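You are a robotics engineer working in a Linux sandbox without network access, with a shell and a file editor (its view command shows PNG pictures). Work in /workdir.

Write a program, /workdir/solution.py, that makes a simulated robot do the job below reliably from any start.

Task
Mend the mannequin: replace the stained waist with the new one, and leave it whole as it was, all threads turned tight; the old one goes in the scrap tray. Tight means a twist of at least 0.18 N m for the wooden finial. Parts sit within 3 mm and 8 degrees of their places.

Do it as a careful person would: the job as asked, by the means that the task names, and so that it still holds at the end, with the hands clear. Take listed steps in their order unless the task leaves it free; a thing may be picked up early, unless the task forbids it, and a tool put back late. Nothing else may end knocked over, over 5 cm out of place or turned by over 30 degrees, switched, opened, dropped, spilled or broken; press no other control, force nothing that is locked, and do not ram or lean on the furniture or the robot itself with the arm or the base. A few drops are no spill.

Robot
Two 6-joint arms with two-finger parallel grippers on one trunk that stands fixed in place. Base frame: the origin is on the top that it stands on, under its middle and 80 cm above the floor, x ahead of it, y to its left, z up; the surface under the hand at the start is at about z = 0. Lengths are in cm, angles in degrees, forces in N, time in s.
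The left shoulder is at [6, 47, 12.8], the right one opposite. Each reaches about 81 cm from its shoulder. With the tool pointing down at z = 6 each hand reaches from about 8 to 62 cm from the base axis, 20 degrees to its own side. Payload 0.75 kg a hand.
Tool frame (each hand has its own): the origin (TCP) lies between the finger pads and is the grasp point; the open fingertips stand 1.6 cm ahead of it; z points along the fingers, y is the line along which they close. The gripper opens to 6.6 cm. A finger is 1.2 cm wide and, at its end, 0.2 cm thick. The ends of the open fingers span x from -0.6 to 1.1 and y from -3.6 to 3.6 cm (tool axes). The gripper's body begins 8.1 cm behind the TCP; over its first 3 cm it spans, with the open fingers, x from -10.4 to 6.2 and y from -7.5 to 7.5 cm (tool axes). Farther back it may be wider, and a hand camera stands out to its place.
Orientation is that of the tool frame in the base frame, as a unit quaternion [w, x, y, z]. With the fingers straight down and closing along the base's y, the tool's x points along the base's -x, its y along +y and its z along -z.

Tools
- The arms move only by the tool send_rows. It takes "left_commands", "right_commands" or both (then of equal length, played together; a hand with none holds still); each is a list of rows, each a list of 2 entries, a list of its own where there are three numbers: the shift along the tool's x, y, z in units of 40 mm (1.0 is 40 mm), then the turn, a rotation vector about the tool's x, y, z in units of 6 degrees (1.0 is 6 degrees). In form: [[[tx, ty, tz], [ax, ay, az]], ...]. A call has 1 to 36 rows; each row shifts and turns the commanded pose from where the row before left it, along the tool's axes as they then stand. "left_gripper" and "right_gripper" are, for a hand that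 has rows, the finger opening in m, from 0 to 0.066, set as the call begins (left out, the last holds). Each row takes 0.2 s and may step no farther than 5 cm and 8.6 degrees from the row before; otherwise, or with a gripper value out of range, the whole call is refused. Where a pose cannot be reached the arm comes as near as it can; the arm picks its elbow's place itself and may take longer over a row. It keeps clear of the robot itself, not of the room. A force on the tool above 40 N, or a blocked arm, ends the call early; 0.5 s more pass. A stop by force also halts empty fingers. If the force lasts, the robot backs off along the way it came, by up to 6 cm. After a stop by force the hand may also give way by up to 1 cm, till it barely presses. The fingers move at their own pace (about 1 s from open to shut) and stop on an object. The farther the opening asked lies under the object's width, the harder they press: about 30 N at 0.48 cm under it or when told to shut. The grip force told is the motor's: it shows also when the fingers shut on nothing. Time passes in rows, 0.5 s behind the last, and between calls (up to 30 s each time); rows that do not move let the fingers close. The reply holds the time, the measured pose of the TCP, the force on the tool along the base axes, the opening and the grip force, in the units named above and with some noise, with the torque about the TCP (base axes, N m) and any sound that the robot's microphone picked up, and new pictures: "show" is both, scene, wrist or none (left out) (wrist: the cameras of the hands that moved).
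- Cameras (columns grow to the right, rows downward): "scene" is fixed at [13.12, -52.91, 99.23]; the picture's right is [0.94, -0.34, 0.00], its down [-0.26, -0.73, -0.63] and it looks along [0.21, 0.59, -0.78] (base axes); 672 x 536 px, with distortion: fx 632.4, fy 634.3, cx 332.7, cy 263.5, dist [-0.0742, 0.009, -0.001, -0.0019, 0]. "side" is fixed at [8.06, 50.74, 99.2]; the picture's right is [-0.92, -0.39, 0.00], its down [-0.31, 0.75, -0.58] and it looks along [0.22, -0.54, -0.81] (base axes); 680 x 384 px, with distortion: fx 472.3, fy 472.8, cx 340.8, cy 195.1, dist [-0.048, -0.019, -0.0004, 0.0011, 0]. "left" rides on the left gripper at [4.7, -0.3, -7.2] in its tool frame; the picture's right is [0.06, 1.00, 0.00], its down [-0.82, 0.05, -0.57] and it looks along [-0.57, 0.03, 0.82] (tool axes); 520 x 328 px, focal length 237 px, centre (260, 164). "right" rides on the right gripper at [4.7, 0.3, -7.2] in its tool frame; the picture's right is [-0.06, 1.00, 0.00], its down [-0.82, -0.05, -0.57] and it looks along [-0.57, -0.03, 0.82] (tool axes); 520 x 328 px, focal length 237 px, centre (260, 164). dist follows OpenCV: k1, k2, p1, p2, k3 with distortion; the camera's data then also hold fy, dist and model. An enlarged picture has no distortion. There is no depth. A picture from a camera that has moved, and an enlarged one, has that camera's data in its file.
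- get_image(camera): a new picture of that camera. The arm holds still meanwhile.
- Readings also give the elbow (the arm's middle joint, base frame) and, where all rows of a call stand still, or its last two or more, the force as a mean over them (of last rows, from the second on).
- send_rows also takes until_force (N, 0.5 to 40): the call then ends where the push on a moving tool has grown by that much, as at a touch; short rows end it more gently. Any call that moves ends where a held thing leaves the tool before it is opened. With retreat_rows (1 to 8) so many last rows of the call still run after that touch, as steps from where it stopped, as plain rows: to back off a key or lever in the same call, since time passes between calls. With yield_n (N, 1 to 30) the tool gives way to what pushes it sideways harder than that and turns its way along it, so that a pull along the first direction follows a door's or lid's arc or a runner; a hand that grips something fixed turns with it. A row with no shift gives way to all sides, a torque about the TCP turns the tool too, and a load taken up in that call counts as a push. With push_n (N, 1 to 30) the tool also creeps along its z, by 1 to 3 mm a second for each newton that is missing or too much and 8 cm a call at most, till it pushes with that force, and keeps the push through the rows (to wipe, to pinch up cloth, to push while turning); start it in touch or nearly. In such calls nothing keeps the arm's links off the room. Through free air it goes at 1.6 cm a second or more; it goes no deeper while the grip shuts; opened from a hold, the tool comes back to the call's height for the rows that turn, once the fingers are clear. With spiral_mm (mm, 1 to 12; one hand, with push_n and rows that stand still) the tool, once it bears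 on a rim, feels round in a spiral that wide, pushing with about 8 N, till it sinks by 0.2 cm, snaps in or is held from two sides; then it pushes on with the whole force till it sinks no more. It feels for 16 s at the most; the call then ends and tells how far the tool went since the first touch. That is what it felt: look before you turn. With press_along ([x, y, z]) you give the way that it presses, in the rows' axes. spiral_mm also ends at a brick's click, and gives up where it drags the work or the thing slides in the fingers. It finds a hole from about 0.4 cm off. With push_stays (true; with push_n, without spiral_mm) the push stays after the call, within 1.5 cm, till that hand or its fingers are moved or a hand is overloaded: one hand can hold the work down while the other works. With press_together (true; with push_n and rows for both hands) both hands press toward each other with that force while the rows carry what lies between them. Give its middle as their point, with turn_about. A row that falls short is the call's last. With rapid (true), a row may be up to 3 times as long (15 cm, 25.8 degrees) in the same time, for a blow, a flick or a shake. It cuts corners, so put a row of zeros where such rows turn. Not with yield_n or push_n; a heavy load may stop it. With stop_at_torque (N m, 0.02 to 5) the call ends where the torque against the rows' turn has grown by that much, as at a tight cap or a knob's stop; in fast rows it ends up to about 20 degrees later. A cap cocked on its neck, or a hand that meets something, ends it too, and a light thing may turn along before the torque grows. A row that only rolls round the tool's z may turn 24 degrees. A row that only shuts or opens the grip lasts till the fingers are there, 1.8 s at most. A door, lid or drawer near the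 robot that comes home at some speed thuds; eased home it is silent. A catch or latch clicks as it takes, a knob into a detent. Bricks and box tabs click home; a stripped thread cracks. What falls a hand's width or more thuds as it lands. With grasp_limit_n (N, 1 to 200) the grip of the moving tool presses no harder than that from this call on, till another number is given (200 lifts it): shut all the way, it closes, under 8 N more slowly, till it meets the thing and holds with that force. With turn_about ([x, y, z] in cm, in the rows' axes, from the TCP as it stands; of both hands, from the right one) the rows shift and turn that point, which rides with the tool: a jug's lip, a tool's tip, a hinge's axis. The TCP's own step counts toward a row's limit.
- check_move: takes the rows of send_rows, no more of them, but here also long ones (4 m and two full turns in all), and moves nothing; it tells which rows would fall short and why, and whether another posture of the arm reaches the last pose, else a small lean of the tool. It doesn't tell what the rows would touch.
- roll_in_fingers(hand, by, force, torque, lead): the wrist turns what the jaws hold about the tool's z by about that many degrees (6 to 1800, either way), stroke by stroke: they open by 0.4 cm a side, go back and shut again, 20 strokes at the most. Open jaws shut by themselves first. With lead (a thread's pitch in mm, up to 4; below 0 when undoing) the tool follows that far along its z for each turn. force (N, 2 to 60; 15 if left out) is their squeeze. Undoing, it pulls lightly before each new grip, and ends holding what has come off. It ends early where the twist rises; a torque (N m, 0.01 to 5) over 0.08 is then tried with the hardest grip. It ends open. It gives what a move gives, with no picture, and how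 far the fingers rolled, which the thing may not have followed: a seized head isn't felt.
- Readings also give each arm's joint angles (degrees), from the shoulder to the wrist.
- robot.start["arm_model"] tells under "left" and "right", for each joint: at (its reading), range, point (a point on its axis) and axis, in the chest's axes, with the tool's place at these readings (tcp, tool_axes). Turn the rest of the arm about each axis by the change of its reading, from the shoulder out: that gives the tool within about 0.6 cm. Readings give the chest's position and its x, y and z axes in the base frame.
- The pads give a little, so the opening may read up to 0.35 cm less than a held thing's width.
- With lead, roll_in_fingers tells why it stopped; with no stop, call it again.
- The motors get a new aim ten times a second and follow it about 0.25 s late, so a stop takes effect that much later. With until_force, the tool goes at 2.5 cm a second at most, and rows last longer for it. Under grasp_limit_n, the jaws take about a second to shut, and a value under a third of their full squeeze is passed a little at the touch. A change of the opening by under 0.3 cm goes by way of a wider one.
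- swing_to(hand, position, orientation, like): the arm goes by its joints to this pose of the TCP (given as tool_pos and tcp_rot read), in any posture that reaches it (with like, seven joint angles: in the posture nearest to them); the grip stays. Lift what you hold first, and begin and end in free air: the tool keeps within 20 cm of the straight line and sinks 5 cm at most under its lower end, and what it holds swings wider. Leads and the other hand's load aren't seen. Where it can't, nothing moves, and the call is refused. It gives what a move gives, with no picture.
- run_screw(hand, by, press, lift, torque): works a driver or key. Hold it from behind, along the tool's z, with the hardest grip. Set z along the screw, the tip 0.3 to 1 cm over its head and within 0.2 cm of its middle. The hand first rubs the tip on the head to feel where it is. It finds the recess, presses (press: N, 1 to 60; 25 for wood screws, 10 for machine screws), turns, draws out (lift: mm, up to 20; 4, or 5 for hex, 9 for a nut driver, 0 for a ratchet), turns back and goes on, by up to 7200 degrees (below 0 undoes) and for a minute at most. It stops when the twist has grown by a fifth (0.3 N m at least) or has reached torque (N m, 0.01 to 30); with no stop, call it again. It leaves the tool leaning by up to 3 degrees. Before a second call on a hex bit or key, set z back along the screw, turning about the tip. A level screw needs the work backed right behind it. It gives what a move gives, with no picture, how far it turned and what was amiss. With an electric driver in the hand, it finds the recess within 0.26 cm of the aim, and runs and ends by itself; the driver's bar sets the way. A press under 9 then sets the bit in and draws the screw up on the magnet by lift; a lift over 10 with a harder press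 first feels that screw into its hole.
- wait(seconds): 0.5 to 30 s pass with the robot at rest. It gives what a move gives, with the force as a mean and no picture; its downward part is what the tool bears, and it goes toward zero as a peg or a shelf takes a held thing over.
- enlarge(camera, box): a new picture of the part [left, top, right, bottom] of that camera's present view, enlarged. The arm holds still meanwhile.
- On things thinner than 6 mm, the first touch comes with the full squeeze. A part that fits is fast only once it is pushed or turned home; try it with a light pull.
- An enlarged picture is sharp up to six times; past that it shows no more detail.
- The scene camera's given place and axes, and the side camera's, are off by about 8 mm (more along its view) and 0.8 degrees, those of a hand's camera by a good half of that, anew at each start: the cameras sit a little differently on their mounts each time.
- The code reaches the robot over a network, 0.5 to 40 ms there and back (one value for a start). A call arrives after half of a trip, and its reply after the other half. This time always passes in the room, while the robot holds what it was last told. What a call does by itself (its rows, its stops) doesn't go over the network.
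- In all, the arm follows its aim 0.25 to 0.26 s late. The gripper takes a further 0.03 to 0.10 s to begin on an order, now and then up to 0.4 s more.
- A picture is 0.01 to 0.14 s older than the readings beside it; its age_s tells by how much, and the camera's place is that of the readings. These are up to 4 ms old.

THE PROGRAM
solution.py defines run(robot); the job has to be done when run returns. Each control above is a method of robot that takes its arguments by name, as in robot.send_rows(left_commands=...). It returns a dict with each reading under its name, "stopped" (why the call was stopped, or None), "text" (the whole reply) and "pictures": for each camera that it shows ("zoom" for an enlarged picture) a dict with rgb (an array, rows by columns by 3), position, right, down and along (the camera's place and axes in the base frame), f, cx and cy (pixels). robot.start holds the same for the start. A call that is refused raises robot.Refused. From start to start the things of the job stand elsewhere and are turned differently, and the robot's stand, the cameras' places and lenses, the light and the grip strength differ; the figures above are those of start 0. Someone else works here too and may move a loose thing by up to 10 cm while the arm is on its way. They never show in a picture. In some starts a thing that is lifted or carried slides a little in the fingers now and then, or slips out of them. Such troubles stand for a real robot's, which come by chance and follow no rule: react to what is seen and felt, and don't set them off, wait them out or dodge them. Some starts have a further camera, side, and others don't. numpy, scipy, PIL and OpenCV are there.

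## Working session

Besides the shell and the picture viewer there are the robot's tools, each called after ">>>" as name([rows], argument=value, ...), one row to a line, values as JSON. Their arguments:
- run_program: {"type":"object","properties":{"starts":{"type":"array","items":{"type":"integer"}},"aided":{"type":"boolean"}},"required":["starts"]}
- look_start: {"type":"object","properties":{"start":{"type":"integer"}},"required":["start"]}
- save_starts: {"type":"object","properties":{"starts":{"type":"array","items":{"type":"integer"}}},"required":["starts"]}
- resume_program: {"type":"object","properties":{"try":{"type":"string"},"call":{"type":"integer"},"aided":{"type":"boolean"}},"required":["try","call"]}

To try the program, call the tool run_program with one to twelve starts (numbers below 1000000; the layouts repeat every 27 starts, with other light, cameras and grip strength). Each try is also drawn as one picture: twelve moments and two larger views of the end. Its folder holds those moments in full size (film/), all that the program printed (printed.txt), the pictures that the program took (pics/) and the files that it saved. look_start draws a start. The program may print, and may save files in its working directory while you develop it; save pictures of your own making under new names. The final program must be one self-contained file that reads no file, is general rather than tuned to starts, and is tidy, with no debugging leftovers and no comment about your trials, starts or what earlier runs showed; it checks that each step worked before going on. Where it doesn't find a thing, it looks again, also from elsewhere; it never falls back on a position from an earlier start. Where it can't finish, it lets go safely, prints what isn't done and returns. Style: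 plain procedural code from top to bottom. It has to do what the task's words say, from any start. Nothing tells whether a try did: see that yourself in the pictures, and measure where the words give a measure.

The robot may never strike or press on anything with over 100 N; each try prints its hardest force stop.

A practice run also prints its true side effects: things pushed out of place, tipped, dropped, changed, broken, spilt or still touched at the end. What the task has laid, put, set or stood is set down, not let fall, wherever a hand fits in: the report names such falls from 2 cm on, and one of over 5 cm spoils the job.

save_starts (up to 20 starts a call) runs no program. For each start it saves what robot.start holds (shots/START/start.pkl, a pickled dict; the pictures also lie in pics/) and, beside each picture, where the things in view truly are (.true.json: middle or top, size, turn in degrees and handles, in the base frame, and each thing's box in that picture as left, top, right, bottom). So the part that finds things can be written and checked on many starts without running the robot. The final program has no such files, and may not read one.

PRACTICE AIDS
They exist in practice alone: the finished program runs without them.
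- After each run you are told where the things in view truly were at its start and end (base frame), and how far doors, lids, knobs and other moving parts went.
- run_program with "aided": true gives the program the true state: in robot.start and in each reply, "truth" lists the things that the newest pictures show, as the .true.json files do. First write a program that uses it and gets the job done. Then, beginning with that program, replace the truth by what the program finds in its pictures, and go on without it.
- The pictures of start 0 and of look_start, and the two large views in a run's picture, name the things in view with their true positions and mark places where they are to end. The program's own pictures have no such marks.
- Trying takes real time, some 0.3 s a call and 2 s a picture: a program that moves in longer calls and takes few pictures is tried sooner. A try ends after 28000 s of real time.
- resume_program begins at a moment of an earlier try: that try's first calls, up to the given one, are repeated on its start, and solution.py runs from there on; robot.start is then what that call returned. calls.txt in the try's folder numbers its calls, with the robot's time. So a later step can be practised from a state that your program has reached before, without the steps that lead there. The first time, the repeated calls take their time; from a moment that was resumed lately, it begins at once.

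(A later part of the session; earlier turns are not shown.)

>>> run_program(starts=[135,136,137,138,139,140,141,142,143,144,145,146], aided=true)

```text
start 135: the program ran to its end; ended at 1334 s after 703 calls; force stops 0; side effects: none; picture: runs/024_start135/film.png
truly, at the start (base frame, cm): mannequin stand middle [32.0, -4.0, 13.0], turned -90.0 degrees; hip section middle [32.0, -4.0, 7.8], turned -90.0 degrees; waist middle [48.0, -23.3, 2.0], turned 91.0 degrees; bust section middle [31.8, -4.0, 17.3], turned -90.0 degrees; shoulder section middle [32.0, -4.0, 21.2], turned -90.0 degrees; neck section middle [32.0, -4.0, 23.7], turned -90.0 degrees; wooden finial middle [32.0, -4.0, 26.5], turned -90.0 degrees; stained waist middle [32.0, -4.0, 12.8], turned -90.0 degrees; scrap tray top [36.0, 18.0, 0.4], turned -90.0 degrees; yellow tailor chalk middle [37.6, -56.2, 0.4], turned -70.0 degrees; green tape measure middle [25.6, -61.0, 0.2], its own corners [[21.7, -54.7, 0.0], [27.1, -51.8, 0.0], [25.3, -52.3, 0.0], [19.9, -55.3, 0.0]], 97% lying open; curved ruler middle [47.7, 42.6, 0.1], turned -97.0 degrees; pattern weight middle [38.0, -68.0, 2.0], turned -90.0 degrees; spare part board middle [36.0, -25.0, 0.7], turned -90.0 degrees; scrap tray middle [36.0, 18.0, 1.5], turned -90.0 degrees; pattern weight middle [40.0, -76.5, 2.0], turned -90.0 degrees
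truly, at the end (base frame, cm): mannequin stand middle [32.2, -4.3, 13.0], turned -93.0 degrees; hip section middle [32.2, -4.2, 7.8], turned -92.0 degrees; waist middle [32.2, -4.2, 12.8], turned -92.0 degrees; bust section middle [32.0, -4.2, 17.3], turned -93.0 degrees; shoulder section middle [32.2, -4.3, 21.2], turned -93.0 degrees; neck section middle [32.2, -4.2, 23.7], turned -97.0 degrees; wooden finial middle [32.2, -4.3, 26.5], turned -124.0 degrees; stained waist middle [36.3, 18.3, 2.4], turned 1.0 degrees; scrap tray top [36.1, 17.9, 0.4], turned -90.0 degrees; yellow tailor chalk middle [37.6, -56.2, 0.4], turned -70.0 degrees; pattern weight middle [38.0, -68.0, 2.0], turned -90.0 degrees; curved ruler middle [47.7, 42.6, 0.1], turned -97.0 degrees; pattern weight middle [51.0, -75.0, 2.0], turned -90.0 degrees; pattern weight middle [40.0, -76.5, 2.0], turned -90.0 degrees; green tape measure middle [25.6, -61.0, 0.2], its own corners [[21.7, -54.7, 0.0], [27.1, -51.8, 0.0], [25.3, -52.3, 0.0], [19.9, -55.3, 0.0]], 97% lying open; spare part board middle [36.0, -25.0, 0.7], turned -90.0 degrees
The mannequin is mended.
0 | setbacks:

start 136: the program ran to its end; ended at 1500 s after 767 calls; force stops 0; side effects: none; picture: runs/024_start136/film.png
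truly, at the start (base frame, cm): mannequin stand middle [20.9, -5.8, 13.0], turned -63.0 degrees; hip section middle [20.9, -5.8, 7.8], turned -63.0 degrees; waist middle [39.3, -7.9, 2.0], turned -3.0 degrees; bust section middle [20.7, -5.9, 17.3], turned -63.0 degrees; shoulder section middle [20.9, -5.8, 21.2], turned -63.0 degrees; neck section middle [20.9, -5.8, 23.7], turned -63.0 degrees; wooden finial middle [20.9, -5.8, 26.5], turned -63.0 degrees; stained waist middle [20.9, -5.8, 12.8], turned -63.0 degrees; scrap tray top [36.0, 18.0, 0.4], turned -90.0 degrees; yellow tailor chalk middle [37.6, -56.2, 0.4], turned -70.0 degrees; green tape measure middle [25.6, -61.0, 0.2], its own corners [[21.7, -54.7, 0.0], [27.1, -51.8, 0.0], [25.3, -52.3, 0.0], [19.9, -55.3, 0.0]], 97% lying open; curved ruler middle [47.7, 42.6, 0.1], turned -97.0 degrees; pattern weight middle [38.0, -68.0, 2.0], turned -90.0 degrees; spare part board middle [36.0, -25.0, 0.7], turned -90.0 degrees; scrap tray middle [36.0, 18.0, 1.5], turned -90.0 degrees; pattern weight middle [40.0, -76.5, 2.0], turned -90.0 degrees
truly, at the end (base frame, cm): mannequin stand middle [21.0, -5.7, 13.0], turned -62.0 degrees; hip section middle [21.0, -5.7, 7.8], turned -63.0 degrees; waist middle [21.1, -5.7, 12.8], turned -63.0 degrees; bust section middle [20.8, -5.8, 17.3], turned -61.0 degrees; shoulder section middle [21.0, -5.7, 21.2], turned -66.0 degrees; neck section middle [21.0, -5.7, 23.7], turned -63.0 degrees; wooden finial middle [21.0, -5.7, 26.5], turned -18.0 degrees; stained waist middle [36.8, 18.0, 2.4], turned -90.0 degrees; scrap tray top [36.1, 17.8, 0.4], turned -90.0 degrees; yellow tailor chalk middle [37.6, -56.2, 0.4], turned -70.0 degrees; pattern weight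 middle [38.0, -68.0, 2.0], turned -90.0 degrees; curved ruler middle [47.7, 42.6, 0.1], turned -97.0 degrees; pattern weight middle [51.0, -75.0, 2.0], turned -90.0 degrees; pattern weight middle [40.0, -76.5, 2.0], turned -90.0 degrees; green tape measure middle [25.6, -61.0, 0.2], its own corners [[21.7, -54.7, 0.0], [27.1, -51.8, 0.0], [25.3, -52.3, 0.0], [19.9, -55.3, 0.0]], 97% lying open; spare part board middle [36.0, -25.0, 0.7], turned -90.0 degrees
The mannequin is mended.
2 | setbacks: | something is in the way of the new waist

start 137: the program ran to its end; ended at 1346 s after 700 calls; force stops 0; side effects: none; picture: runs/024_start137/film.png
truly, at the start (base frame, cm): mannequin stand middle [32.0, -4.0, 13.0], turned -90.0 degrees; hip section middle [32.0, -4.0, 7.8], turned -90.0 degrees; waist middle [41.2, -15.3, 2.0], turned -168.0 degrees; bust section middle [31.8, -4.0, 17.3], turned -90.0 degrees; shoulder section middle [32.0, -4.0, 21.2], turned -90.0 degrees; neck section middle [32.0, -4.0, 23.7], turned -90.0 degrees; wooden finial middle [32.0, -4.0, 26.5], turned -90.0 degrees; stained waist middle [32.0, -4.0, 12.8], turned -90.0 degrees; scrap tray top [36.0, 18.0, 0.4], turned -90.0 degrees; yellow tailor chalk middle [37.6, -56.2, 0.4], turned -70.0 degrees; green tape measure middle [25.6, -61.0, 0.2], its own corners [[21.7, -54.7, 0.0], [27.1, -51.8, 0.0], [25.3, -52.3, 0.0], [19.9, -55.3, 0.0]], 97% lying open; curved ruler middle [47.7, 42.6, 0.1], turned -97.0 degrees; pattern weight middle [38.0, -68.0, 2.0], turned -90.0 degrees; spare part board middle [36.0, -25.0, 0.7], turned -90.0 degrees; scrap tray middle [36.0, 18.0, 1.5], turned -90.0 degrees; pattern weight middle [40.0, -76.5, 2.0],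 turned -90.0 degrees
truly, at the end (base frame, cm): mannequin stand middle [32.0, -4.0, 13.0], turned -90.0 degrees; hip section middle [32.0, -3.9, 7.8], turned -91.0 degrees; waist middle [32.0, -4.0, 12.8], turned -87.0 degrees; bust section middle [31.8, -4.0, 17.3], turned -90.0 degrees; shoulder section middle [32.0, -4.0, 21.2], turned -90.0 degrees; neck section middle [32.0, -4.0, 23.7], turned -91.0 degrees; wooden finial middle [32.0, -4.0, 26.5], turned 77.0 degrees; stained waist middle [36.2, 18.4, 2.4], turned 1.0 degrees; scrap tray top [36.1, 17.9, 0.4], turned -90.0 degrees; yellow tailor chalk middle [37.6, -56.2, 0.4], turned -70.0 degrees; pattern weight middle [38.0, -68.0, 2.0], turned -90.0 degrees; curved ruler middle [47.7, 42.6, 0.1], turned -97.0 degrees; pattern weight middle [51.0, -75.0, 2.0], turned -90.0 degrees; pattern weight middle [40.0, -76.5, 2.0], turned -90.0 degrees; green tape measure middle [25.6, -61.0, 0.2], its own corners [[21.7, -54.7, 0.0], [27.1, -51.8, 0.0], [25.3, -52.3, 0.0], [19.9, -55.3, 0.0]], 97% lying open; spare part board middle [36.0, -25.0, 0.7], turned -90.0 degrees
The mannequin is mended.
1 | setbacks: | the finial is not where it was

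start 138: the program ran to its end; ended at 1434 s after 742 calls; force stops 0; side effects: none; picture: runs/024_start138/film.png
truly, at the start (base frame, cm): mannequin stand middle [20.8, -7.8, 13.0], turned -77.0 degrees; hip section middle [20.8, -7.8, 7.8], turned -77.0 degrees; waist middle [39.0, -1.2, 2.0], turned -108.0 degrees; bust section middle [20.6, -7.9, 17.3], turned -77.0 degrees; shoulder section middle [20.8, -7.8, 21.2], turned -77.0 degrees; neck section middle [20.8, -7.8, 23.7], turned -77.0 degrees; wooden finial middle [20.8, -7.8, 26.5], turned -77.0 degrees; stained waist middle [20.8, -7.8, 12.8], turned -77.0 degrees; scrap tray top [34.4, 17.7, 0.4], turned -91.0 degrees; yellow tailor chalk middle [37.6, -56.2, 0.4], turned -70.0 degrees; green tape measure middle [25.6, -61.0, 0.2], its own corners [[21.7, -54.7, 0.0], [27.1, -51.8, 0.0], [25.3, -52.3, 0.0], [19.9, -55.3, 0.0]], 97% lying open; curved ruler middle [47.7, 42.6, 0.1], turned -97.0 degrees; pattern weight middle [38.0, -68.0, 2.0], turned -90.0 degrees; spare part board middle [36.6, -25.5, 0.7], turned -90.0 degrees; scrap tray middle [34.4, 17.7, 1.5], turned -91.0 degrees; pattern weight middle [40.0, -76.5, 2.0], turned -90.0 degrees
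truly, at the end (base frame, cm): mannequin stand middle [20.8, -7.8, 13.0], turned -77.0 degrees; hip section middle [20.8, -7.9, 7.8], turned -75.0 degrees; waist middle [20.8, -7.8, 12.8], turned -73.0 degrees; bust section middle [20.6, -7.9, 17.3], turned -73.0 degrees; shoulder section middle [20.8, -7.8, 21.2], turned -77.0 degrees; neck section middle [20.8, -7.8, 23.7], turned -76.0 degrees; wooden finial middle [20.8, -7.8, 26.5], turned 84.0 degrees; stained waist middle [35.3, 18.0, 2.4], turned 179.0 degrees; scrap tray top [34.5, 17.6, 0.4], turned -91.0 degrees; yellow tailor chalk middle [37.6, -56.2, 0.4], turned -70.0 degrees; pattern weight middle [38.0, -68.0, 2.0], turned -90.0 degrees; curved ruler middle [47.7, 42.6, 0.1], turned -97.0 degrees; pattern weight middle [51.0, -75.0, 2.0], turned -90.0 degrees; pattern weight middle [40.0, -76.5, 2.0], turned -90.0 degrees; green tape measure middle [25.6, -61.0, 0.2], its own corners [[21.7, -54.7, 0.0], [27.1, -51.8, 0.0], [25.3, -52.3, 0.0], [19.9, -55.3, 0.0]], 97% lying open; spare part board middle [36.6, -25.5, 0.7], turned -90.0 degrees
The mannequin is mended.
1 | setbacks: | the neck is not where it was

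start 139: the program ran to its end; ended at 1351 s after 704 calls; force stops 0; side effects: none; picture: runs/024_start139/film.png
truly, at the start (base frame, cm): mannequin stand middle [21.6, 6.8, 13.0], turned -82.0 degrees; hip section middle [21.6, 6.8, 7.8], turned -82.0 degrees; waist middle [39.9, 12.0, 2.0], turned 174.0 degrees; bust section middle [21.3, 6.8, 17.3], turned -82.0 degrees; shoulder section middle [21.6, 6.8, 21.2], turned -82.0 degrees; neck section middle [21.6, 6.8, 23.7], turned -82.0 degrees; wooden finial middle [21.6, 6.8, 26.5], turned -82.0 degrees; stained waist middle [21.6, 6.8, 12.8], turned -82.0 degrees; scrap tray top [36.0, 28.0, 0.4], turned -90.0 degrees; green tape measure middle [25.6, -51.0, 0.2], its own corners [[21.7, -44.7, 0.0], [27.1, -41.8, 0.0], [25.3, -42.3, 0.0], [19.9, -45.3, 0.0]], 97% lying open; yellow tailor chalk middle [37.6, -46.2, 0.4], turned -70.0 degrees; pattern weight middle [38.0, -58.0, 2.0], turned -90.0 degrees; pattern weight middle [40.0, -66.5, 2.0], turned -90.0 degrees; scrap tray middle [36.0, 28.0, 1.5], turned -90.0 degrees; pattern weight middle [51.0, -65.0, 2.0], turned -90.0 degrees
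truly, at the end (base frame, cm): mannequin stand middle [21.2, 6.9, 13.0], turned -86.0 degrees; hip section middle [21.2, 6.9, 7.8], turned -84.0 degrees; waist middle [21.2, 6.9, 12.8], turned -84.0 degrees; bust section middle [20.9, 6.9, 17.3], turned -82.0 degrees; shoulder section middle [21.2, 7.0, 21.2], turned -86.0 degrees; neck section middle [21.2, 6.9, 23.7], turned -88.0 degrees; wooden finial middle [21.2, 6.9, 26.5], turned 75.0 degrees; stained waist middle [36.6, 27.9, 2.4], turned 30.0 degrees; scrap tray top [36.0, 28.0, 0.4], turned -90.0 degrees; curved ruler middle [47.7, 52.6, 0.1], turned -97.0 degrees; pattern weight middle [38.0, -58.0, 2.0], turned -90.0 degrees; pattern weight middle [51.0, -65.0, 2.0], turned -90.0 degrees; yellow tailor chalk middle [37.6, -46.2, 0.4], turned -70.0 degrees; pattern weight middle [40.0, -66.5, 2.0], turned -90.0 degrees; green tape measure middle [25.6, -51.0, 0.2], its own corners [[21.7, -44.7, 0.0], [27.1, -41.8, 0.0], [25.3, -42.3, 0.0], [19.9, -45.3, 0.0]], 97% lying open; scrap tray middle [36.0, 28.0, 1.5], turned -90.0 degrees
The mannequin is mended.
1 | setbacks: | the mannequin is not where it was

start 140: the program ran to its end; ended at 1390 s after 729 calls; force stops 0; side effects: none; picture: runs/024_start140/film.png
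truly, at the start (base frame, cm): mannequin stand middle [32.0, 1.0, 13.0], turned -90.0 degrees; hip section middle [32.0, 1.0, 7.8], turned -90.0 degrees; waist middle [48.8, -14.9, 2.0], turned 21.0 degrees; bust section middle [31.8, 1.0, 17.3], turned -90.0 degrees; shoulder section middle [32.0, 1.0, 21.2], turned -90.0 degrees; neck section middle [32.0, 1.0, 23.7], turned -90.0 degrees; wooden finial middle [32.0, 1.0, 26.5], turned -90.0 degrees; stained waist middle [32.0, 1.0, 12.8], turned -90.0 degrees; scrap tray top [36.0, 23.0, 0.4], turned -90.0 degrees; yellow tailor chalk middle [37.6, -51.2, 0.4], turned -70.0 degrees; green tape measure middle [25.6, -56.0, 0.2], its own corners [[21.7, -49.7, 0.0], [27.1, -46.8, 0.0], [25.3, -47.3, 0.0], [19.9, -50.3, 0.0]], 97% lying open; curved ruler middle [47.7, 47.6, 0.1], turned -97.0 degrees; pattern weight middle [38.0, -63.0, 2.0], turned -90.0 degrees; scrap tray middle [36.0, 23.0, 1.5], turned -90.0 degrees; pattern weight middle [40.0, -71.5, 2.0], turned -90.0 degrees; spare part board middle [36.0, -20.0, 0.7], turned -90.0 degrees
truly, at the end (base frame, cm): mannequin stand middle [30.9, 0.9, 13.0], turned -99.0 degrees; hip section middle [30.9, 0.9, 7.8], turned -99.0 degrees; waist middle [30.9, 0.9, 12.8], turned -96.0 degrees; bust section middle [30.7, 0.9, 17.3], turned -96.0 degrees; shoulder section middle [30.9, 0.8, 21.2], turned -100.0 degrees; neck section middle [30.9, 0.9, 23.7], turned -103.0 degrees; wooden finial middle [30.9, 0.9, 26.5], turned 27.0 degrees; stained waist middle [36.4, 23.1, 2.4], turned 30.0 degrees; scrap tray top [36.1, 22.9, 0.4], turned -90.0 degrees; pattern weight middle [38.0, -63.0, 2.0], turned -90.0 degrees; yellow tailor chalk middle [37.6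, -51.2, 0.4], turned -70.0 degrees; pattern weight middle [51.0, -70.0, 2.0], turned -90.0 degrees; pattern weight middle [40.0, -71.5, 2.0], turned -90.0 degrees; green tape measure middle [25.6, -56.0, 0.2], its own corners [[21.7, -49.7, 0.0], [27.1, -46.8, 0.0], [25.3, -47.3, 0.0], [19.9, -50.3, 0.0]], 97% lying open; scrap tray middle [36.1, 22.9, 1.5], turned -90.0 degrees; spare part board middle [36.0, -20.0, 0.7], turned -90.0 degrees
Stopped, as the arm was stopped: out of reach. Not done: put on the finial, check on the stained waist.
10 | setbacks: | the arm was stopped: out of reach | the mannequin is not where it was

start 141: the program ran to its end; ended at 1325 s after 693 calls; force stops 0; side effects: none; picture: runs/024_start141/film.png
truly, at the start (base frame, cm): mannequin stand middle [32.0, -4.0, 13.0], turned -90.0 degrees; hip section middle [32.0, -4.0, 7.8], turned -90.0 degrees; waist middle [21.6, -17.3, 2.0], turned 165.0 degrees; bust section middle [31.8, -4.0, 17.3], turned -90.0 degrees; shoulder section middle [32.0, -4.0, 21.2], turned -90.0 degrees; neck section middle [32.0, -4.0, 23.7], turned -90.0 degrees; wooden finial middle [32.0, -4.0, 26.5], turned -90.0 degrees; stained waist middle [32.0, -4.0, 12.8], turned -90.0 degrees; scrap tray top [36.0, 18.0, 0.4], turned -90.0 degrees; yellow tailor chalk middle [37.6, -56.2, 0.4], turned -70.0 degrees; curved ruler middle [47.7, 42.6, 0.1], turned -97.0 degrees; green tape measure middle [25.6, -61.0, 0.2], its own corners [[21.7, -54.7, 0.0], [27.1, -51.8, 0.0], [25.3, -52.3, 0.0], [19.9, -55.3, 0.0]], 97% lying open; pattern weight middle [38.0, -68.0, 2.0], turned -90.0 degrees; spare part board middle [36.0, -25.0, 0.7], turned -90.0 degrees; scrap tray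 middle [36.0, 18.0, 1.5], turned -90.0 degrees; pattern weight middle [40.0, -76.5, 2.0], turned -90.0 degrees
truly, at the end (base frame, cm): mannequin stand middle [32.0, -4.0, 13.0], turned -90.0 degrees; hip section middle [32.1, -4.0, 7.8], turned -91.0 degrees; waist middle [32.0, -4.0, 12.8], turned -91.0 degrees; bust section middle [31.8, -4.0, 17.3], turned -94.0 degrees; shoulder section middle [32.0, -4.0, 21.2], turned -90.0 degrees; neck section middle [32.1, -4.0, 23.7], turned -90.0 degrees; wooden finial middle [32.0, -4.0, 26.5], turned 113.0 degrees; stained waist middle [36.1, 18.2, 2.4], turned 0.0 degrees; scrap tray top [36.2, 17.9, 0.4], turned -90.0 degrees; yellow tailor chalk middle [37.6, -56.2, 0.4], turned -70.0 degrees; pattern weight middle [38.0, -68.0, 2.0], turned -90.0 degrees; curved ruler middle [47.7, 42.6, 0.1], turned -97.0 degrees; pattern weight middle [51.0, -75.0, 2.0], turned -90.0 degrees; pattern weight middle [40.0, -76.5, 2.0], turned -90.0 degrees; green tape measure middle [25.6, -61.0, 0.2], its own corners [[21.7, -54.7, 0.0], [27.1, -51.8, 0.0], [25.3, -52.3, 0.0], [19.9, -55.3, 0.0]], 97% lying open; spare part board middle [36.0, -25.0, 0.7], turned -90.0 degrees
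The mannequin is mended.
1 | setbacks: | the bust is not where it was

start 142: the program ran to its end; ended at 1310 s after 700 calls; force stops 0; side effects: none; picture: runs/024_start142/film.png
truly, at the start (base frame, cm): mannequin stand middle [32.0, 1.0, 13.0], turned -90.0 degrees; hip section middle [32.0, 1.0, 7.8], turned -90.0 degrees; waist middle [23.4, -12.1, 2.0], turned -10.0 degrees; bust section middle [31.8, 1.0, 17.3], turned -90.0 degrees; shoulder section middle [32.0, 1.0, 21.2], turned -90.0 degrees; neck section middle [32.0, 1.0, 23.7], turned -90.0 degrees; wooden finial middle [32.0, 1.0, 26.5], turned -90.0 degrees; stained waist middle [32.0, 1.0, 12.8], turned -90.0 degrees; scrap tray top [36.0, 23.0, 0.4], turned -90.0 degrees; yellow tailor chalk middle [37.6, -51.2, 0.4], turned -70.0 degrees; green tape measure middle [25.6, -56.0, 0.2], its own corners [[21.7, -49.7, 0.0], [27.1, -46.8, 0.0], [25.3, -47.3, 0.0], [19.9, -50.3, 0.0]], 97% lying open; curved ruler middle [47.7, 47.6, 0.1], turned -97.0 degrees; pattern weight middle [38.0, -63.0, 2.0], turned -90.0 degrees; scrap tray middle [36.0, 23.0, 1.5], turned -90.0 degrees; pattern weight middle [40.0, -71.5, 2.0], turned -90.0 degrees; spare part board middle [36.7, -19.1, 0.7], turned -91.0 degrees
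truly, at the end (base frame, cm): mannequin stand middle [32.0, 1.1, 13.0], turned -90.0 degrees; hip section middle [32.0, 1.1, 7.8], turned -90.0 degrees; waist middle [32.0, 1.1, 12.8], turned -91.0 degrees; bust section middle [31.8, 1.0, 17.3], turned -90.0 degrees; shoulder section middle [32.0, 1.0, 21.2], turned -91.0 degrees; neck section middle [32.0, 1.1, 23.7], turned -93.0 degrees; wooden finial middle [32.0, 1.1, 26.5], turned -75.0 degrees; stained waist middle [36.2, 23.1, 2.4], turned 0.0 degrees; scrap tray top [36.1, 23.0, 0.4], turned -90.0 degrees; curved ruler middle [47.7, 47.6, 0.1], turned -97.0 degrees; pattern weight middle [38.0, -63.0, 2.0], turned -90.0 degrees; yellow tailor chalk middle [37.6, -51.2, 0.4], turned -70.0 degrees; pattern weight middle [51.0, -70.0, 2.0], turned -90.0 degrees; pattern weight middle [40.0, -71.5, 2.0], turned -90.0 degrees; green tape measure middle [25.6, -56.0, 0.2], its own corners [[21.7, -49.7, 0.0], [27.1, -46.8, 0.0], [25.3, -47.3, 0.0], [19.9, -50.3, 0.0]], 97% lying open; scrap tray middle [36.1, 23.0, 1.5], turned -90.0 degrees
The mannequin is mended.
0 | setbacks:

start 143: the program ran to its end; ended at 1350 s after 701 calls; force stops 0; side effects: none; picture: runs/024_start143/film.png
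truly, at the start (base frame, cm): mannequin stand middle [28.2, -4.5, 13.0], turned -87.0 degrees; hip section middle [28.2, -4.5, 7.8], turned -87.0 degrees; waist middle [25.9, -21.4, 2.0], turned 102.0 degrees; bust section middle [27.9, -4.5, 17.3], turned -87.0 degrees; shoulder section middle [28.2, -4.5, 21.2], turned -87.0 degrees; neck section middle [28.2, -4.5, 23.7], turned -87.0 degrees; wooden finial middle [28.2, -4.5, 26.5], turned -87.0 degrees; stained waist middle [28.2, -4.5, 12.8], turned -87.0 degrees; scrap tray top [36.0, 18.0, 0.4], turned -90.0 degrees; yellow tailor chalk middle [37.6, -56.2, 0.4], turned -70.0 degrees; curved ruler middle [47.7, 42.6, 0.1], turned -97.0 degrees; green tape measure middle [25.6, -61.0, 0.2], its own corners [[21.7, -54.7, 0.0], [27.1, -51.8, 0.0], [25.3, -52.3, 0.0], [19.9, -55.3, 0.0]], 97% lying open; pattern weight middle [38.0, -68.0, 2.0], turned -90.0 degrees; spare part board middle [36.0, -25.0, 0.7], turned -90.0 degrees; scrap tray middle [36.0, 18.0, 1.5], turned -90.0 degrees; pattern weight middle [40.0, -76.5, 2.0], turned -90.0 degrees
truly, at the end (base frame, cm): mannequin stand middle [28.2, -4.4, 13.0], turned -87.0 degrees; hip section middle [28.2, -4.4, 7.8], turned -87.0 degrees; waist middle [28.2, -4.4, 12.8], turned -87.0 degrees; bust section middle [27.9, -4.4, 17.3], turned -84.0 degrees; shoulder section middle [28.2, -4.4, 21.2], turned -88.0 degrees; neck section middle [28.2, -4.4, 23.7], turned -87.0 degrees; wooden finial middle [28.2, -4.4, 26.5], turned 78.0 degrees; stained waist middle [36.4, 18.3, 2.4], turned 1.0 degrees; scrap tray top [36.1, 17.9, 0.4], turned -90.0 degrees; yellow tailor chalk middle [37.6, -56.2, 0.4], turned -70.0 degrees; pattern weight middle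 [38.0, -68.0, 2.0], turned -90.0 degrees; curved ruler middle [47.7, 42.6, 0.1], turned -97.0 degrees; pattern weight middle [51.0, -75.0, 2.0], turned -90.0 degrees; pattern weight middle [40.0, -76.5, 2.0], turned -90.0 degrees; green tape measure middle [25.6, -61.0, 0.2], its own corners [[21.7, -54.7, 0.0], [27.1, -51.8, 0.0], [25.3, -52.3, 0.0], [19.9, -55.3, 0.0]], 97% lying open; spare part board middle [36.0, -25.0, 0.7], turned -90.0 degrees
The mannequin is mended.
1 | setbacks: | the new waist is not where it was

start 144: the program ran to its end; ended at 1393 s after 704 calls; force stops 0; side effects: none; picture: runs/024_start144/film.png
truly, at the start (base frame, cm): mannequin stand middle [22.2, -4.6, 13.0], turned -95.0 degrees; hip section middle [22.2, -4.6, 7.8], turned -95.0 degrees; waist middle [37.1, -12.0, 2.0], turned -84.0 degrees; bust section middle [22.0, -4.6, 17.3], turned -95.0 degrees; shoulder section middle [22.2, -4.6, 21.2], turned -95.0 degrees; neck section middle [22.2, -4.6, 23.7], turned -95.0 degrees; wooden finial middle [22.2, -4.6, 26.5], turned -95.0 degrees; stained waist middle [22.2, -4.6, 12.8], turned -95.0 degrees; scrap tray top [34.9, 17.4, 0.4], turned -90.0 degrees; yellow tailor chalk middle [37.6, -56.2, 0.4], turned -70.0 degrees; green tape measure middle [25.6, -61.0, 0.2], its own corners [[21.7, -54.7, 0.0], [27.1, -51.8, 0.0], [25.3, -52.3, 0.0], [19.9, -55.3, 0.0]], 97% lying open; curved ruler middle [47.7, 42.6, 0.1], turned -97.0 degrees; pattern weight middle [38.0, -68.0, 2.0], turned -90.0 degrees; spare part board middle [35.5, -24.8, 0.7], turned -83.0 degrees; scrap tray middle [34.9, 17.4, 1.5], turned -90.0 degrees; pattern weight middle [40.0, -76.5, 2.0], turned -90.0 degrees
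truly, at the end (base frame, cm): mannequin stand middle [22.2, -4.5, 13.0], turned -94.0 degrees; hip section middle [22.2, -4.5, 7.8], turned -94.0 degrees; waist middle [22.3, -4.5, 12.8], turned -95.0 degrees; bust section middle [22.0, -4.5, 17.3], turned -94.0 degrees; shoulder section middle [22.3, -4.5, 21.2], turned -94.0 degrees; neck section middle [22.2, -4.5, 23.7], turned -95.0 degrees; wooden finial middle [22.2, -4.5, 26.5], turned 81.0 degrees; stained waist middle [35.0, 17.7, 2.4], turned 1.0 degrees; scrap tray top [35.0, 17.3, 0.4], turned -90.0 degrees; yellow tailor chalk middle [37.6, -56.2, 0.4], turned -70.0 degrees; pattern weight middle [38.0, -68.0, 2.0], turned -90.0 degrees; curved ruler middle [47.7, 42.6, 0.1], turned -97.0 degrees; pattern weight middle [51.0, -75.0, 2.0], turned -90.0 degrees; pattern weight middle [40.0, -76.5, 2.0], turned -90.0 degrees; green tape measure middle [25.6, -61.0, 0.2], its own corners [[21.7, -54.7, 0.0], [27.1, -51.8, 0.0], [25.3, -52.3, 0.0], [19.9, -55.3, 0.0]], 97% lying open; spare part board middle [35.5, -24.8, 0.7], turned -83.0 degrees
The mannequin is mended.
1 | setbacks: | something is in the way of the shoulder

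start 145: the program ran to its end; ended at 1347 s after 709 calls; force stops 0; side effects: none; picture: runs/024_start145/film.png
truly, at the start (base frame, cm): mannequin stand middle [31.4, 5.6, 13.0], turned -87.0 degrees; hip section middle [31.4, 5.6, 7.8], turned -87.0 degrees; waist middle [34.8, -17.3, 2.9], turned 79.0 degrees; bust section middle [31.2, 5.5, 17.3], turned -87.0 degrees; shoulder section middle [31.4, 5.6, 21.2], turned -87.0 degrees; neck section middle [31.4, 5.6, 23.7], turned -87.0 degrees; wooden finial middle [31.4, 5.6, 26.5], turned -87.0 degrees; stained waist middle [31.4, 5.6, 12.8], turned -87.0 degrees; scrap tray top [36.0, 28.0, 0.4], turned -90.0 degrees; green tape measure middle [25.6, -51.0, 0.2], its own corners [[21.7, -44.7, 0.0], [27.1, -41.8, 0.0], [25.3, -42.3, 0.0], [19.9, -45.3, 0.0]], 97% lying open; yellow tailor chalk middle [37.6, -46.2, 0.4], turned -70.0 degrees; pattern weight middle [38.0, -58.0, 2.0], turned -90.0 degrees; curved ruler middle [47.7, 52.6, 0.1], turned -97.0 degrees; scrap tray middle [36.0, 28.0, 1.5], turned -90.0 degrees; pattern weight middle [40.0, -66.5, 2.0], turned -90.0 degrees; pattern weight middle [51.0, -65.0, 2.0], turned -90.0 degrees
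truly, at the end (base frame, cm): mannequin stand middle [31.2, 5.6, 13.0], turned -89.0 degrees; hip section middle [31.2, 5.6, 7.8], turned -88.0 degrees; waist middle [31.2, 5.6, 12.8], turned -86.0 degrees; bust section middle [30.9, 5.5, 17.3], turned -86.0 degrees; shoulder section middle [31.2, 5.6, 21.2], turned -89.0 degrees; neck section middle [31.2, 5.6, 23.7], turned -90.0 degrees; wooden finial middle [31.2, 5.6, 26.5], turned -29.0 degrees; stained waist middle [36.8, 28.2, 2.4], turned 30.0 degrees; scrap tray top [36.0, 28.0, 0.4], turned -90.0 degrees; curved ruler middle [47.7, 52.6, 0.1], turned -97.0 degrees; pattern weight middle [38.0, -58.0, 2.0], turned -90.0 degrees; pattern weight middle [51.0, -65.0, 2.0], turned -90.0 degrees; pattern weight middle [40.0, -66.5, 2.0], turned -90.0 degrees; yellow tailor chalk middle [37.6, -46.2, 0.4], turned -70.0 degrees; green tape measure middle [25.6, -51.0, 0.2], its own corners [[21.7, -44.7, 0.0], [27.1, -41.8, 0.0], [25.3, -42.3, 0.0], [19.9, -45.3, 0.0]], 97% lying open; scrap tray middle [36.0, 28.0, 1.5], turned -90.0 degrees
The mannequin is mended.
0 | setbacks:

start 146: the program ran to its end; ended at 1346 s after 714 calls; force stops 0; side effects: none; picture: runs/024_start146/film.png
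truly, at the start (base frame, cm): mannequin stand middle [22.0, 4.3, 13.0], turned -63.0 degrees; hip section middle [22.0, 4.3, 7.8], turned -63.0 degrees; waist middle [41.0, 3.6, 2.0], turned -61.0 degrees; bust section middle [21.8, 4.2, 17.3], turned -63.0 degrees; shoulder section middle [22.0, 4.3, 21.2], turned -63.0 degrees; neck section middle [22.0, 4.3, 23.7], turned -63.0 degrees; wooden finial middle [22.0, 4.3, 26.5], turned -63.0 degrees; stained waist middle [22.0, 4.3, 12.8], turned -63.0 degrees; scrap tray top [36.0, 23.0, 0.4], turned -90.0 degrees; yellow tailor chalk middle [37.6, -51.2, 0.4], turned -70.0 degrees; green tape measure middle [25.6, -56.0, 0.2], its own corners [[21.7, -49.7, 0.0], [27.1, -46.8, 0.0], [25.3, -47.3, 0.0], [19.9, -50.3, 0.0]], 97% lying open; curved ruler middle [47.7, 47.6, 0.1], turned -97.0 degrees; pattern weight middle [38.0, -63.0, 2.0], turned -90.0 degrees; scrap tray middle [36.0, 23.0, 1.5], turned -90.0 degrees; pattern weight middle [40.0, -71.5, 2.0], turned -90.0 degrees; spare part board middle [35.2, -19.6, 0.7], turned -88.0 degrees
truly, at the end (base frame, cm): mannequin stand middle [22.1, 4.3, 13.0], turned -63.0 degrees; hip section middle [22.1, 4.3, 7.8], turned -63.0 degrees; waist middle [22.1, 4.2, 12.8], turned -60.0 degrees; bust section middle [21.8, 4.2, 17.3], turned -62.0 degrees; shoulder section middle [22.1, 4.3, 21.2], turned -63.0 degrees; neck section middle [22.1, 4.2, 23.7], turned -65.0 degrees; wooden finial middle [22.1, 4.3, 26.5], turned 128.0 degrees; stained waist middle [36.5, 23.2, 2.4], turned 90.0 degrees; scrap tray top [36.0, 23.0, 0.4], turned -90.0 degrees; curved ruler middle [47.7, 47.6, 0.1], turned -97.0 degrees; pattern weight middle [38.0, -63.0, 2.0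], turned -90.0 degrees; pattern weight middle [51.0, -70.0, 2.0], turned -90.0 degrees; yellow tailor chalk middle [37.6, -51.2, 0.4], turned -70.0 degrees; pattern weight middle [40.0, -71.5, 2.0], turned -90.0 degrees; green tape measure middle [25.6, -56.0, 0.2], its own corners [[21.7, -49.7, 0.0], [27.1, -46.8, 0.0], [25.3, -47.3, 0.0], [19.9, -50.3, 0.0]], 97% lying open; scrap tray middle [36.0, 23.0, 1.5], turned -90.0 degrees
The mannequin is mended.
0 | setbacks:
```

```bash
cd /workdir; awk '/STEP put_on finial/{f=1} f' runs/024_start140/log.txt | grep -v -E "glide|grasp|find_on_post" | cut -c1-230 | head -90
```

```text
[560 t950] STEP put_on finial
[562 t950] plan_leg finial -> ('left', 20, array([32.55,  1.28, 25.4 ]), -105)
[564 t957]    #105 look_at left finial 0.69 [ 0.03  0.08 -0.01] [-0.6  0.2  0. ] 0.2s finial [47.6, 7.6, 1.7] y24.0 t0
[567 t960]    #106 look_at left finial 0.73 [0.01 0.04 0.13] [-0.   0.1  0. ] 0.2s finial [47.6, 7.6, 1.7] y24.0 t0
[573 t970]    #107 look_in_hand left finial 0.86 [ 0.31  0.03 -0.26] [-0.4  0.4  0.1] 0.2s finial [47.6, 7.7, 9.2] y32.0 t1
[575 t973]    #108 look_at_stand left stand 0.47 [0.01 0.04 0.13] [-0.  -0.  -0.5] 0.6s stand [32.0, 1.0, 13.0] y-90.0 t0
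[575 t973]    #109 look_at_stand left stand 0.50 [-0.03 -0.04 -0.02] [0.3 0.  4.1] 0.8s stand [32.0, 1.0, 13.0] y-90.0 t0
[577 t976]    #110 look_at_stand left stand 0.47 [ 0.09 -0.06  0.06] [0.1 0.2 0.3] 0.7s stand [32.0, 1.0, 13.0] y-90.0 t0
[577 t976]    #111 look_at_stand left stand 0.48 [0.04 0.03 0.08] [0.2 0.2 1.2] 0.7s stand [32.0, 1.0, 13.0] y-90.0 t0
[579 t980]    #112 look_in_hand left finial 0.80 [ 0.08  0.   -0.  ] [ 0.1 -3.2 -0. ] 0.1s finial [31.9, 1.2, 30.6] y46.0 t3
[581 t982]    #113 look_at_stand left stand 0.60 [-0.03 -0.05 -0.05] [0.1 0.2 0.4] 0.4s stand [32.0, 1.0, 13.0] y-90.0 t0
[587 t990] lower left -> (np.float64(0.15), False)
[587 t990] thread_on left -> 0.1548366490159374
[587 t990] lower left -> (np.float64(0.15), False)
[588 t992] lower left -> (np.float64(-0.04), False)
[597 t1005]    #114 spot scene stand 0.56 [0.45 0.14 0.14] [ 0.2 -0.  -0.2] 2.1s stand [32.0, 1.0, 13.0] y-90.0 t0
[597 t1005] faced_by_tape stand -> -90
[597 t1005] find stand -> (array([32.58,  1.28,  0.  ]), -90, 'stand [32.0, 1.0, 13.0] y-90.0 t0')
[599 t1014]    #115 look_at_stand left stand 0.53 [ 0.16 -0.34  0.14] [0.1 0.2 0.8] 0.7s stand [32.0, 1.0, 13.0] y-90.0 t0
[601 t1019]    #116 look_at_stand left stand 0.53 [ 0.09  0.45 -0.  ] [ 0.5 -0.2 -1. ] 0.7s stand [32.0, 1.0, 13.0] y-90.0 t0
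[601 t1019] acquaint left -> [ 0.39 -0.66  0.8  -2.06  1.77 -0.8   1.58  0.64  0.04]
[604 t1028]    #117 look_at_stand right stand 0.60 [-0.09  0.13 -0.01] [ 0.3  0.2 -0.1] 0.9s stand [32.0, 1.0, 13.0] y-90.0 t0
[606 t1033]    #118 look_at_stand right stand 0.59 [ 0.12 -0.08  0.16] [-0.1  0.1 -0.3] 1.1s stand [32.0, 1.0, 13.0] y-90.0 t0
[606 t1033] acquaint right -> [ 0.29  0.82 -0.66 -2.11 -2.47 -2.7  -0.91  0.42 -0.05]
[613 t1045]    #119 look_at_stand left stand 0.64 [-0.02 -0.24 -0.17] [-0.2  0.1  0.1] 0.7s stand [32.0, 1.0, 13.0] y-90.0 t0
[616 t1049]    #120 look_at_stand left stand 0.67 [-0.   -0.01 -0.04] [ 0.  -0.   0.1] 0.6s stand [32.0, 1.0, 13.0] y-90.0 t0
[617 t1052] reach_for_finial -> ('left', np.float64(-59.853364103052336), 60)
[618 t1052]    #121 look_at_stand left stand 0.65 [-0.02  0.05 -0.  ] [-0.1  0.1  0.1] 0.7s stand [32.0, 1.0, 13.0] y-90.0 t0
[618 t1052]    #122 measure_height left finial 0.87 [-0.   -0.01  0.04] [ 0.1 -0.2 -0. ] 0.1s finial [32.0, 1.0, 27.1] y47.0 t0
[618 t1052] measure_height left finial -> (np.float64(0.6), 'finial [32.0, 1.0, 27.1] y47.0 t0 | stand [32.0, 1.0, 13.0] y-90.0 t0')
[621 t1065]       sweep -119 t6 -0.06 Tz 0.16 F [-8.2  9.1 -8.4] g 2.7 rise -0.55 [-0.11 -0.12 -0.39]
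[622 t1066] stroke left -> (False, 10, -120)
[625 t1078]       sweep -118 t6 -0.11 Tz 0.16 F [-8.5 10.8 -0.9] g 2.78 rise -0.15 [ 0.03  0.17 -0.02]
[626 t1078] stroke left -> (False, 10, -120)
[627 t1078]    #123 look_at_stand left stand 0.56 [0.02 0.05 0.03] [ 0.  -0.1 -0.4] 0.5s stand [32.0, 1.0, 13.0] y-90.0 t0
[627 t1078]    #124 measure_height left finial 0.81 [-0.02 -0.04  0.01] [-0.1  0.  -0. ] 0.1s finial [32.0, 1.0, 27.0] y169.0 t0
[627 t1078] measure_height left finial -> (np.float64(0.6), 'finial [32.0, 1.0, 27.0] y169.0 t0 | stand [32.0, 1.0, 13.0] y-90.0 t0')
[630 t1093]       sweep -119 t6 -0.02 Tz -0.03 F [ 6.  -8.6 11.6] g 2.83 rise -0.26 [ 0.02  0.04 -0.14]
[631 t1094] stroke left -> (False, 10, -120)
[634 t1108]       sweep -119 t6 -0.02 Tz 0.11 F [-7.7 10.1 -2.7] g 2.72 rise -0.80 [-0.02  0.04 -0.76]
[635 t1109] stroke left -> (False, 10, -120)
[636 t1109]    #125 look_at_stand left stand 0.56 [-0.    0.04  0.04] [-0.1 -0.  -0.2] 0.4s stand [32.0, 1.0, 13.0] y-90.0 t0
[636 t1109]    #126 measure_height left finial 0.84 [-0.02 -0.04 -0.08] [-0.1  0.1 -0. ] 0.2s finial [32.0, 1.0, 27.0] y-82.0 t0
[636 t1109] measure_height left finial -> (np.float64(0.53), 'finial [32.0, 1.0, 27.0] y-82.0 t0 | stand [32.0, 1.0, 13.0] y-90.0 t0')
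[639 t1125]       sweep -119 t6 -0.07 Tz 0.02 F [ 7.3 -8.6  9.2] g 2.73 rise -1.01 [ 0.04  0.11 -0.83]
[640 t1126] stroke left -> (False, 10, -120)
[643 t1138]       sweep -119 t6 -0.05 Tz 0.13 F [-7.9  9.6 -1.8] g 2.73 rise -0.74 [-0.04  0.01 -0.68]
[644 t1138] stroke left -> (False, 10, -120)
[645 t1138]    #127 look_at_stand left stand 0.55 [-0.04 -0.06 -0.01] [-0.  -0.2 -0.6] 0.6s stand [32.0, 1.0, 13.0] y-90.0 t0
[645 t1138]    #128 measure_height left finial 0.85 [-0.   -0.01 -0.05] [ 0.1  0.1 -0. ] 0.2s finial [32.0, 1.0, 26.9] y62.0 t0
[645 t1138] measure_height left finial -> (np.float64(0.47), 'finial [32.0, 1.0, 26.9] y62.0 t0 | stand [32.0, 1.0, 13.0] y-90.0 t0')
[648 t1154]       sweep -119 t6 -0.07 Tz 0.13 F [-1.7  1.6  0.3] g 2.78 rise -0.23 [ 0.07  0.13 -0.11]
[649 t1154] stroke left -> (False, 10, -120)
[652 t1170]       sweep -120 t6 -0.05 Tz 0.15 F [-9.  11.5 -2.1] g 2.72 rise -0.56 [ 0.07  0.11 -0.44]
[653 t1171] stroke left -> (False, 10, -120)
[654 t1171]    #129 look_at_stand left stand 0.56 [-0.01 -0.03 -0.03] [ 0.  -0.3 -0.4] 0.5s stand [32.0, 1.0, 13.0] y-90.0 t0
[654 t1171]    #130 measure_height left finial 0.81 [ 0.01 -0.01 -0.05] [ 0.1  0.1 -0. ] 0.1s finial [32.0, 1.0, 26.8] y-156.0 t0
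[654 t1171] measure_height left finial -> (np.float64(0.42), 'finial [32.0, 1.0, 26.8] y-156.0 t0 | stand [32.0, 1.0, 13.0] y-90.0 t0')
[657 t1187]       sweep -119 t6 -0.04 Tz 0.12 F [-7.8 10.3 -4.3] g 2.72 rise -0.33 [-0.03  0.01 -0.26]
[658 t1188] stroke left -> (False, 10, -120)
[661 t1202]       sweep -119 t6 -0.04 Tz 0.02 F [ 0.3 -1.8  2.5] g 2.72 rise -0.70 [-0.08 -0.04 -0.66]
[662 t1202] stroke left -> (False, 10, -120)
[663 t1202]    #131 look_at_stand left stand 0.56 [-0.04  0.02  0.01] [ 0.2 -0.2 -0.4] 0.6s stand [32.0, 1.0, 13.0] y-90.0 t0
[663 t1202]    #132 measure_height left finial 0.84 [ 0.01 -0.02 -0.05] [ 0.   0.1 -0. ] 0.2s finial [32.0, 1.0, 26.8] y-11.0 t0
[663 t1202] measure_height left finial -> (np.float64(0.37), 'finial [32.0, 1.0, 26.8] y-11.0 t0 | stand [32.0, 1.0, 13.0] y-90.0 t0')
[668 t1218]       sweep -119 t6 -0.05 Tz 0.0 F [ 5.8 -7.9  7.3] g 2.78 rise 0.27 [0.12 0.21 0.48]
[669 t1219] stroke left -> (False, 10, -120)
[673 t1234]       sweep -119 t6 -0.00 Tz 0.06 F [-8.7 11.1 -3.6] g 2.81 rise -0.10 [0.08 0.14 0.1 ]
[674 t1234] stroke left -> (False, 10, -120)
[675 t1234]    #133 look_at_stand left stand 0.55 [ 0.02 -0.    0.  ] [ 0.  -0.2 -0.3] 0.3s stand [32.0, 1.0, 13.0] y-90.0 t0
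[675 t1234]    #134 measure_height left finial 0.83 [ 0.01 -0.02 -0.08] [ 0.   0.1 -0. ] 0.1s finial [32.0, 1.0, 26.7] y125.0 t0
[675 t1234] measure_height left finial -> (np.float64(0.29), 'finial [32.0, 1.0, 26.7] y125.0 t0 | stand [32.0, 1.0, 13.0] y-90.0 t0')
[678 t1246]       sweep -119 t6 -0.03 Tz 0.14 F [-7.7  9.6 -0.7] g 2.85 rise -0.16 [0.04 0.07 0.06]
[679 t1247] stroke left -> (False, 10, -120)
[682 t1261]       sweep -120 t6 -0.06 Tz 0.15 F [-9.7 12.3 -2.6] g 2.83 rise -0.23 [ 0.01  0.06 -0.04]
[683 t1262] stroke left -> (False, 10, -120)
[684 t1262]    #135 look_at_stand left stand 0.56 [ 0.02 -0.    0.05] [ 0.1 -0.1 -0.2] 0.6s stand [32.0, 1.0, 13.0] y-90.0 t0
[684 t1262]    #136 measure_height left finial 0.82 [ 0.   -0.03 -0.05] [ 0.   0.2 -0. ] 0.2s finial [32.0, 1.0, 26.6] y-111.0 t0
[684 t1262] measure_height left finial -> (np.float64(0.24), 'finial [32.0, 1.0, 26.6] y-111.0 t0 | stand [32.0, 1.0, 13.0] y-90.0 t0')
[687 t1277]       sweep -119 t6 -0.03 Tz 0.12 F [-9.9 12.3 -3.7] g 2.72 rise -0.62 [-0.01  0.04 -0.42]
[688 t1278] stroke left -> (False, 10, -120)
[691 t1291]       sweep -119 t6 -0.06 Tz 0.14 F [-9.  10.7 -2.3] g 2.73 rise -0.39 [ 0.01  0.07 -0.36]
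[692 t1292] stroke left -> (False, 10, -120)
[693 t1292]    #137 look_at_stand left stand 0.57 [-0.03  0.03 -0.  ] [ 0.1 -0.  -0.2] 0.6s stand [32.0, 1.0, 13.0] y-90.0 t0
[693 t1292]    #138 measure_height left finial 0.85 [ 0.01 -0.01 -0.08] [ 0.1  0.2 -0. ] 0.2s finial [32.0, 1.0, 26.6] y25.0 t0
[693 t1292] measure_height left finial -> (np.float64(0.16), 'finial [32.0, 1.0, 26.6] y25.0 t0 | stand [32.0, 1.0, 13.0] y-90.0 t0')
[696 t1306]       sweep -119 t6 -0.04 Tz 0.15 F [-7.9 11.2 -0.8] g 2.79 rise -0.21 [ 0.07  0.14 -0.  ]
[697 t1307] stroke left -> (False, 10, -120)
[700 t1321]       sweep -119 t6 -0.06 Tz 0.13 F [-9.1 12.2 -1.2] g 2.83 rise -0.27 [ 0.06  0.1  -0.08]
[701 t1322] stroke left -> (False, 10, -120)
```

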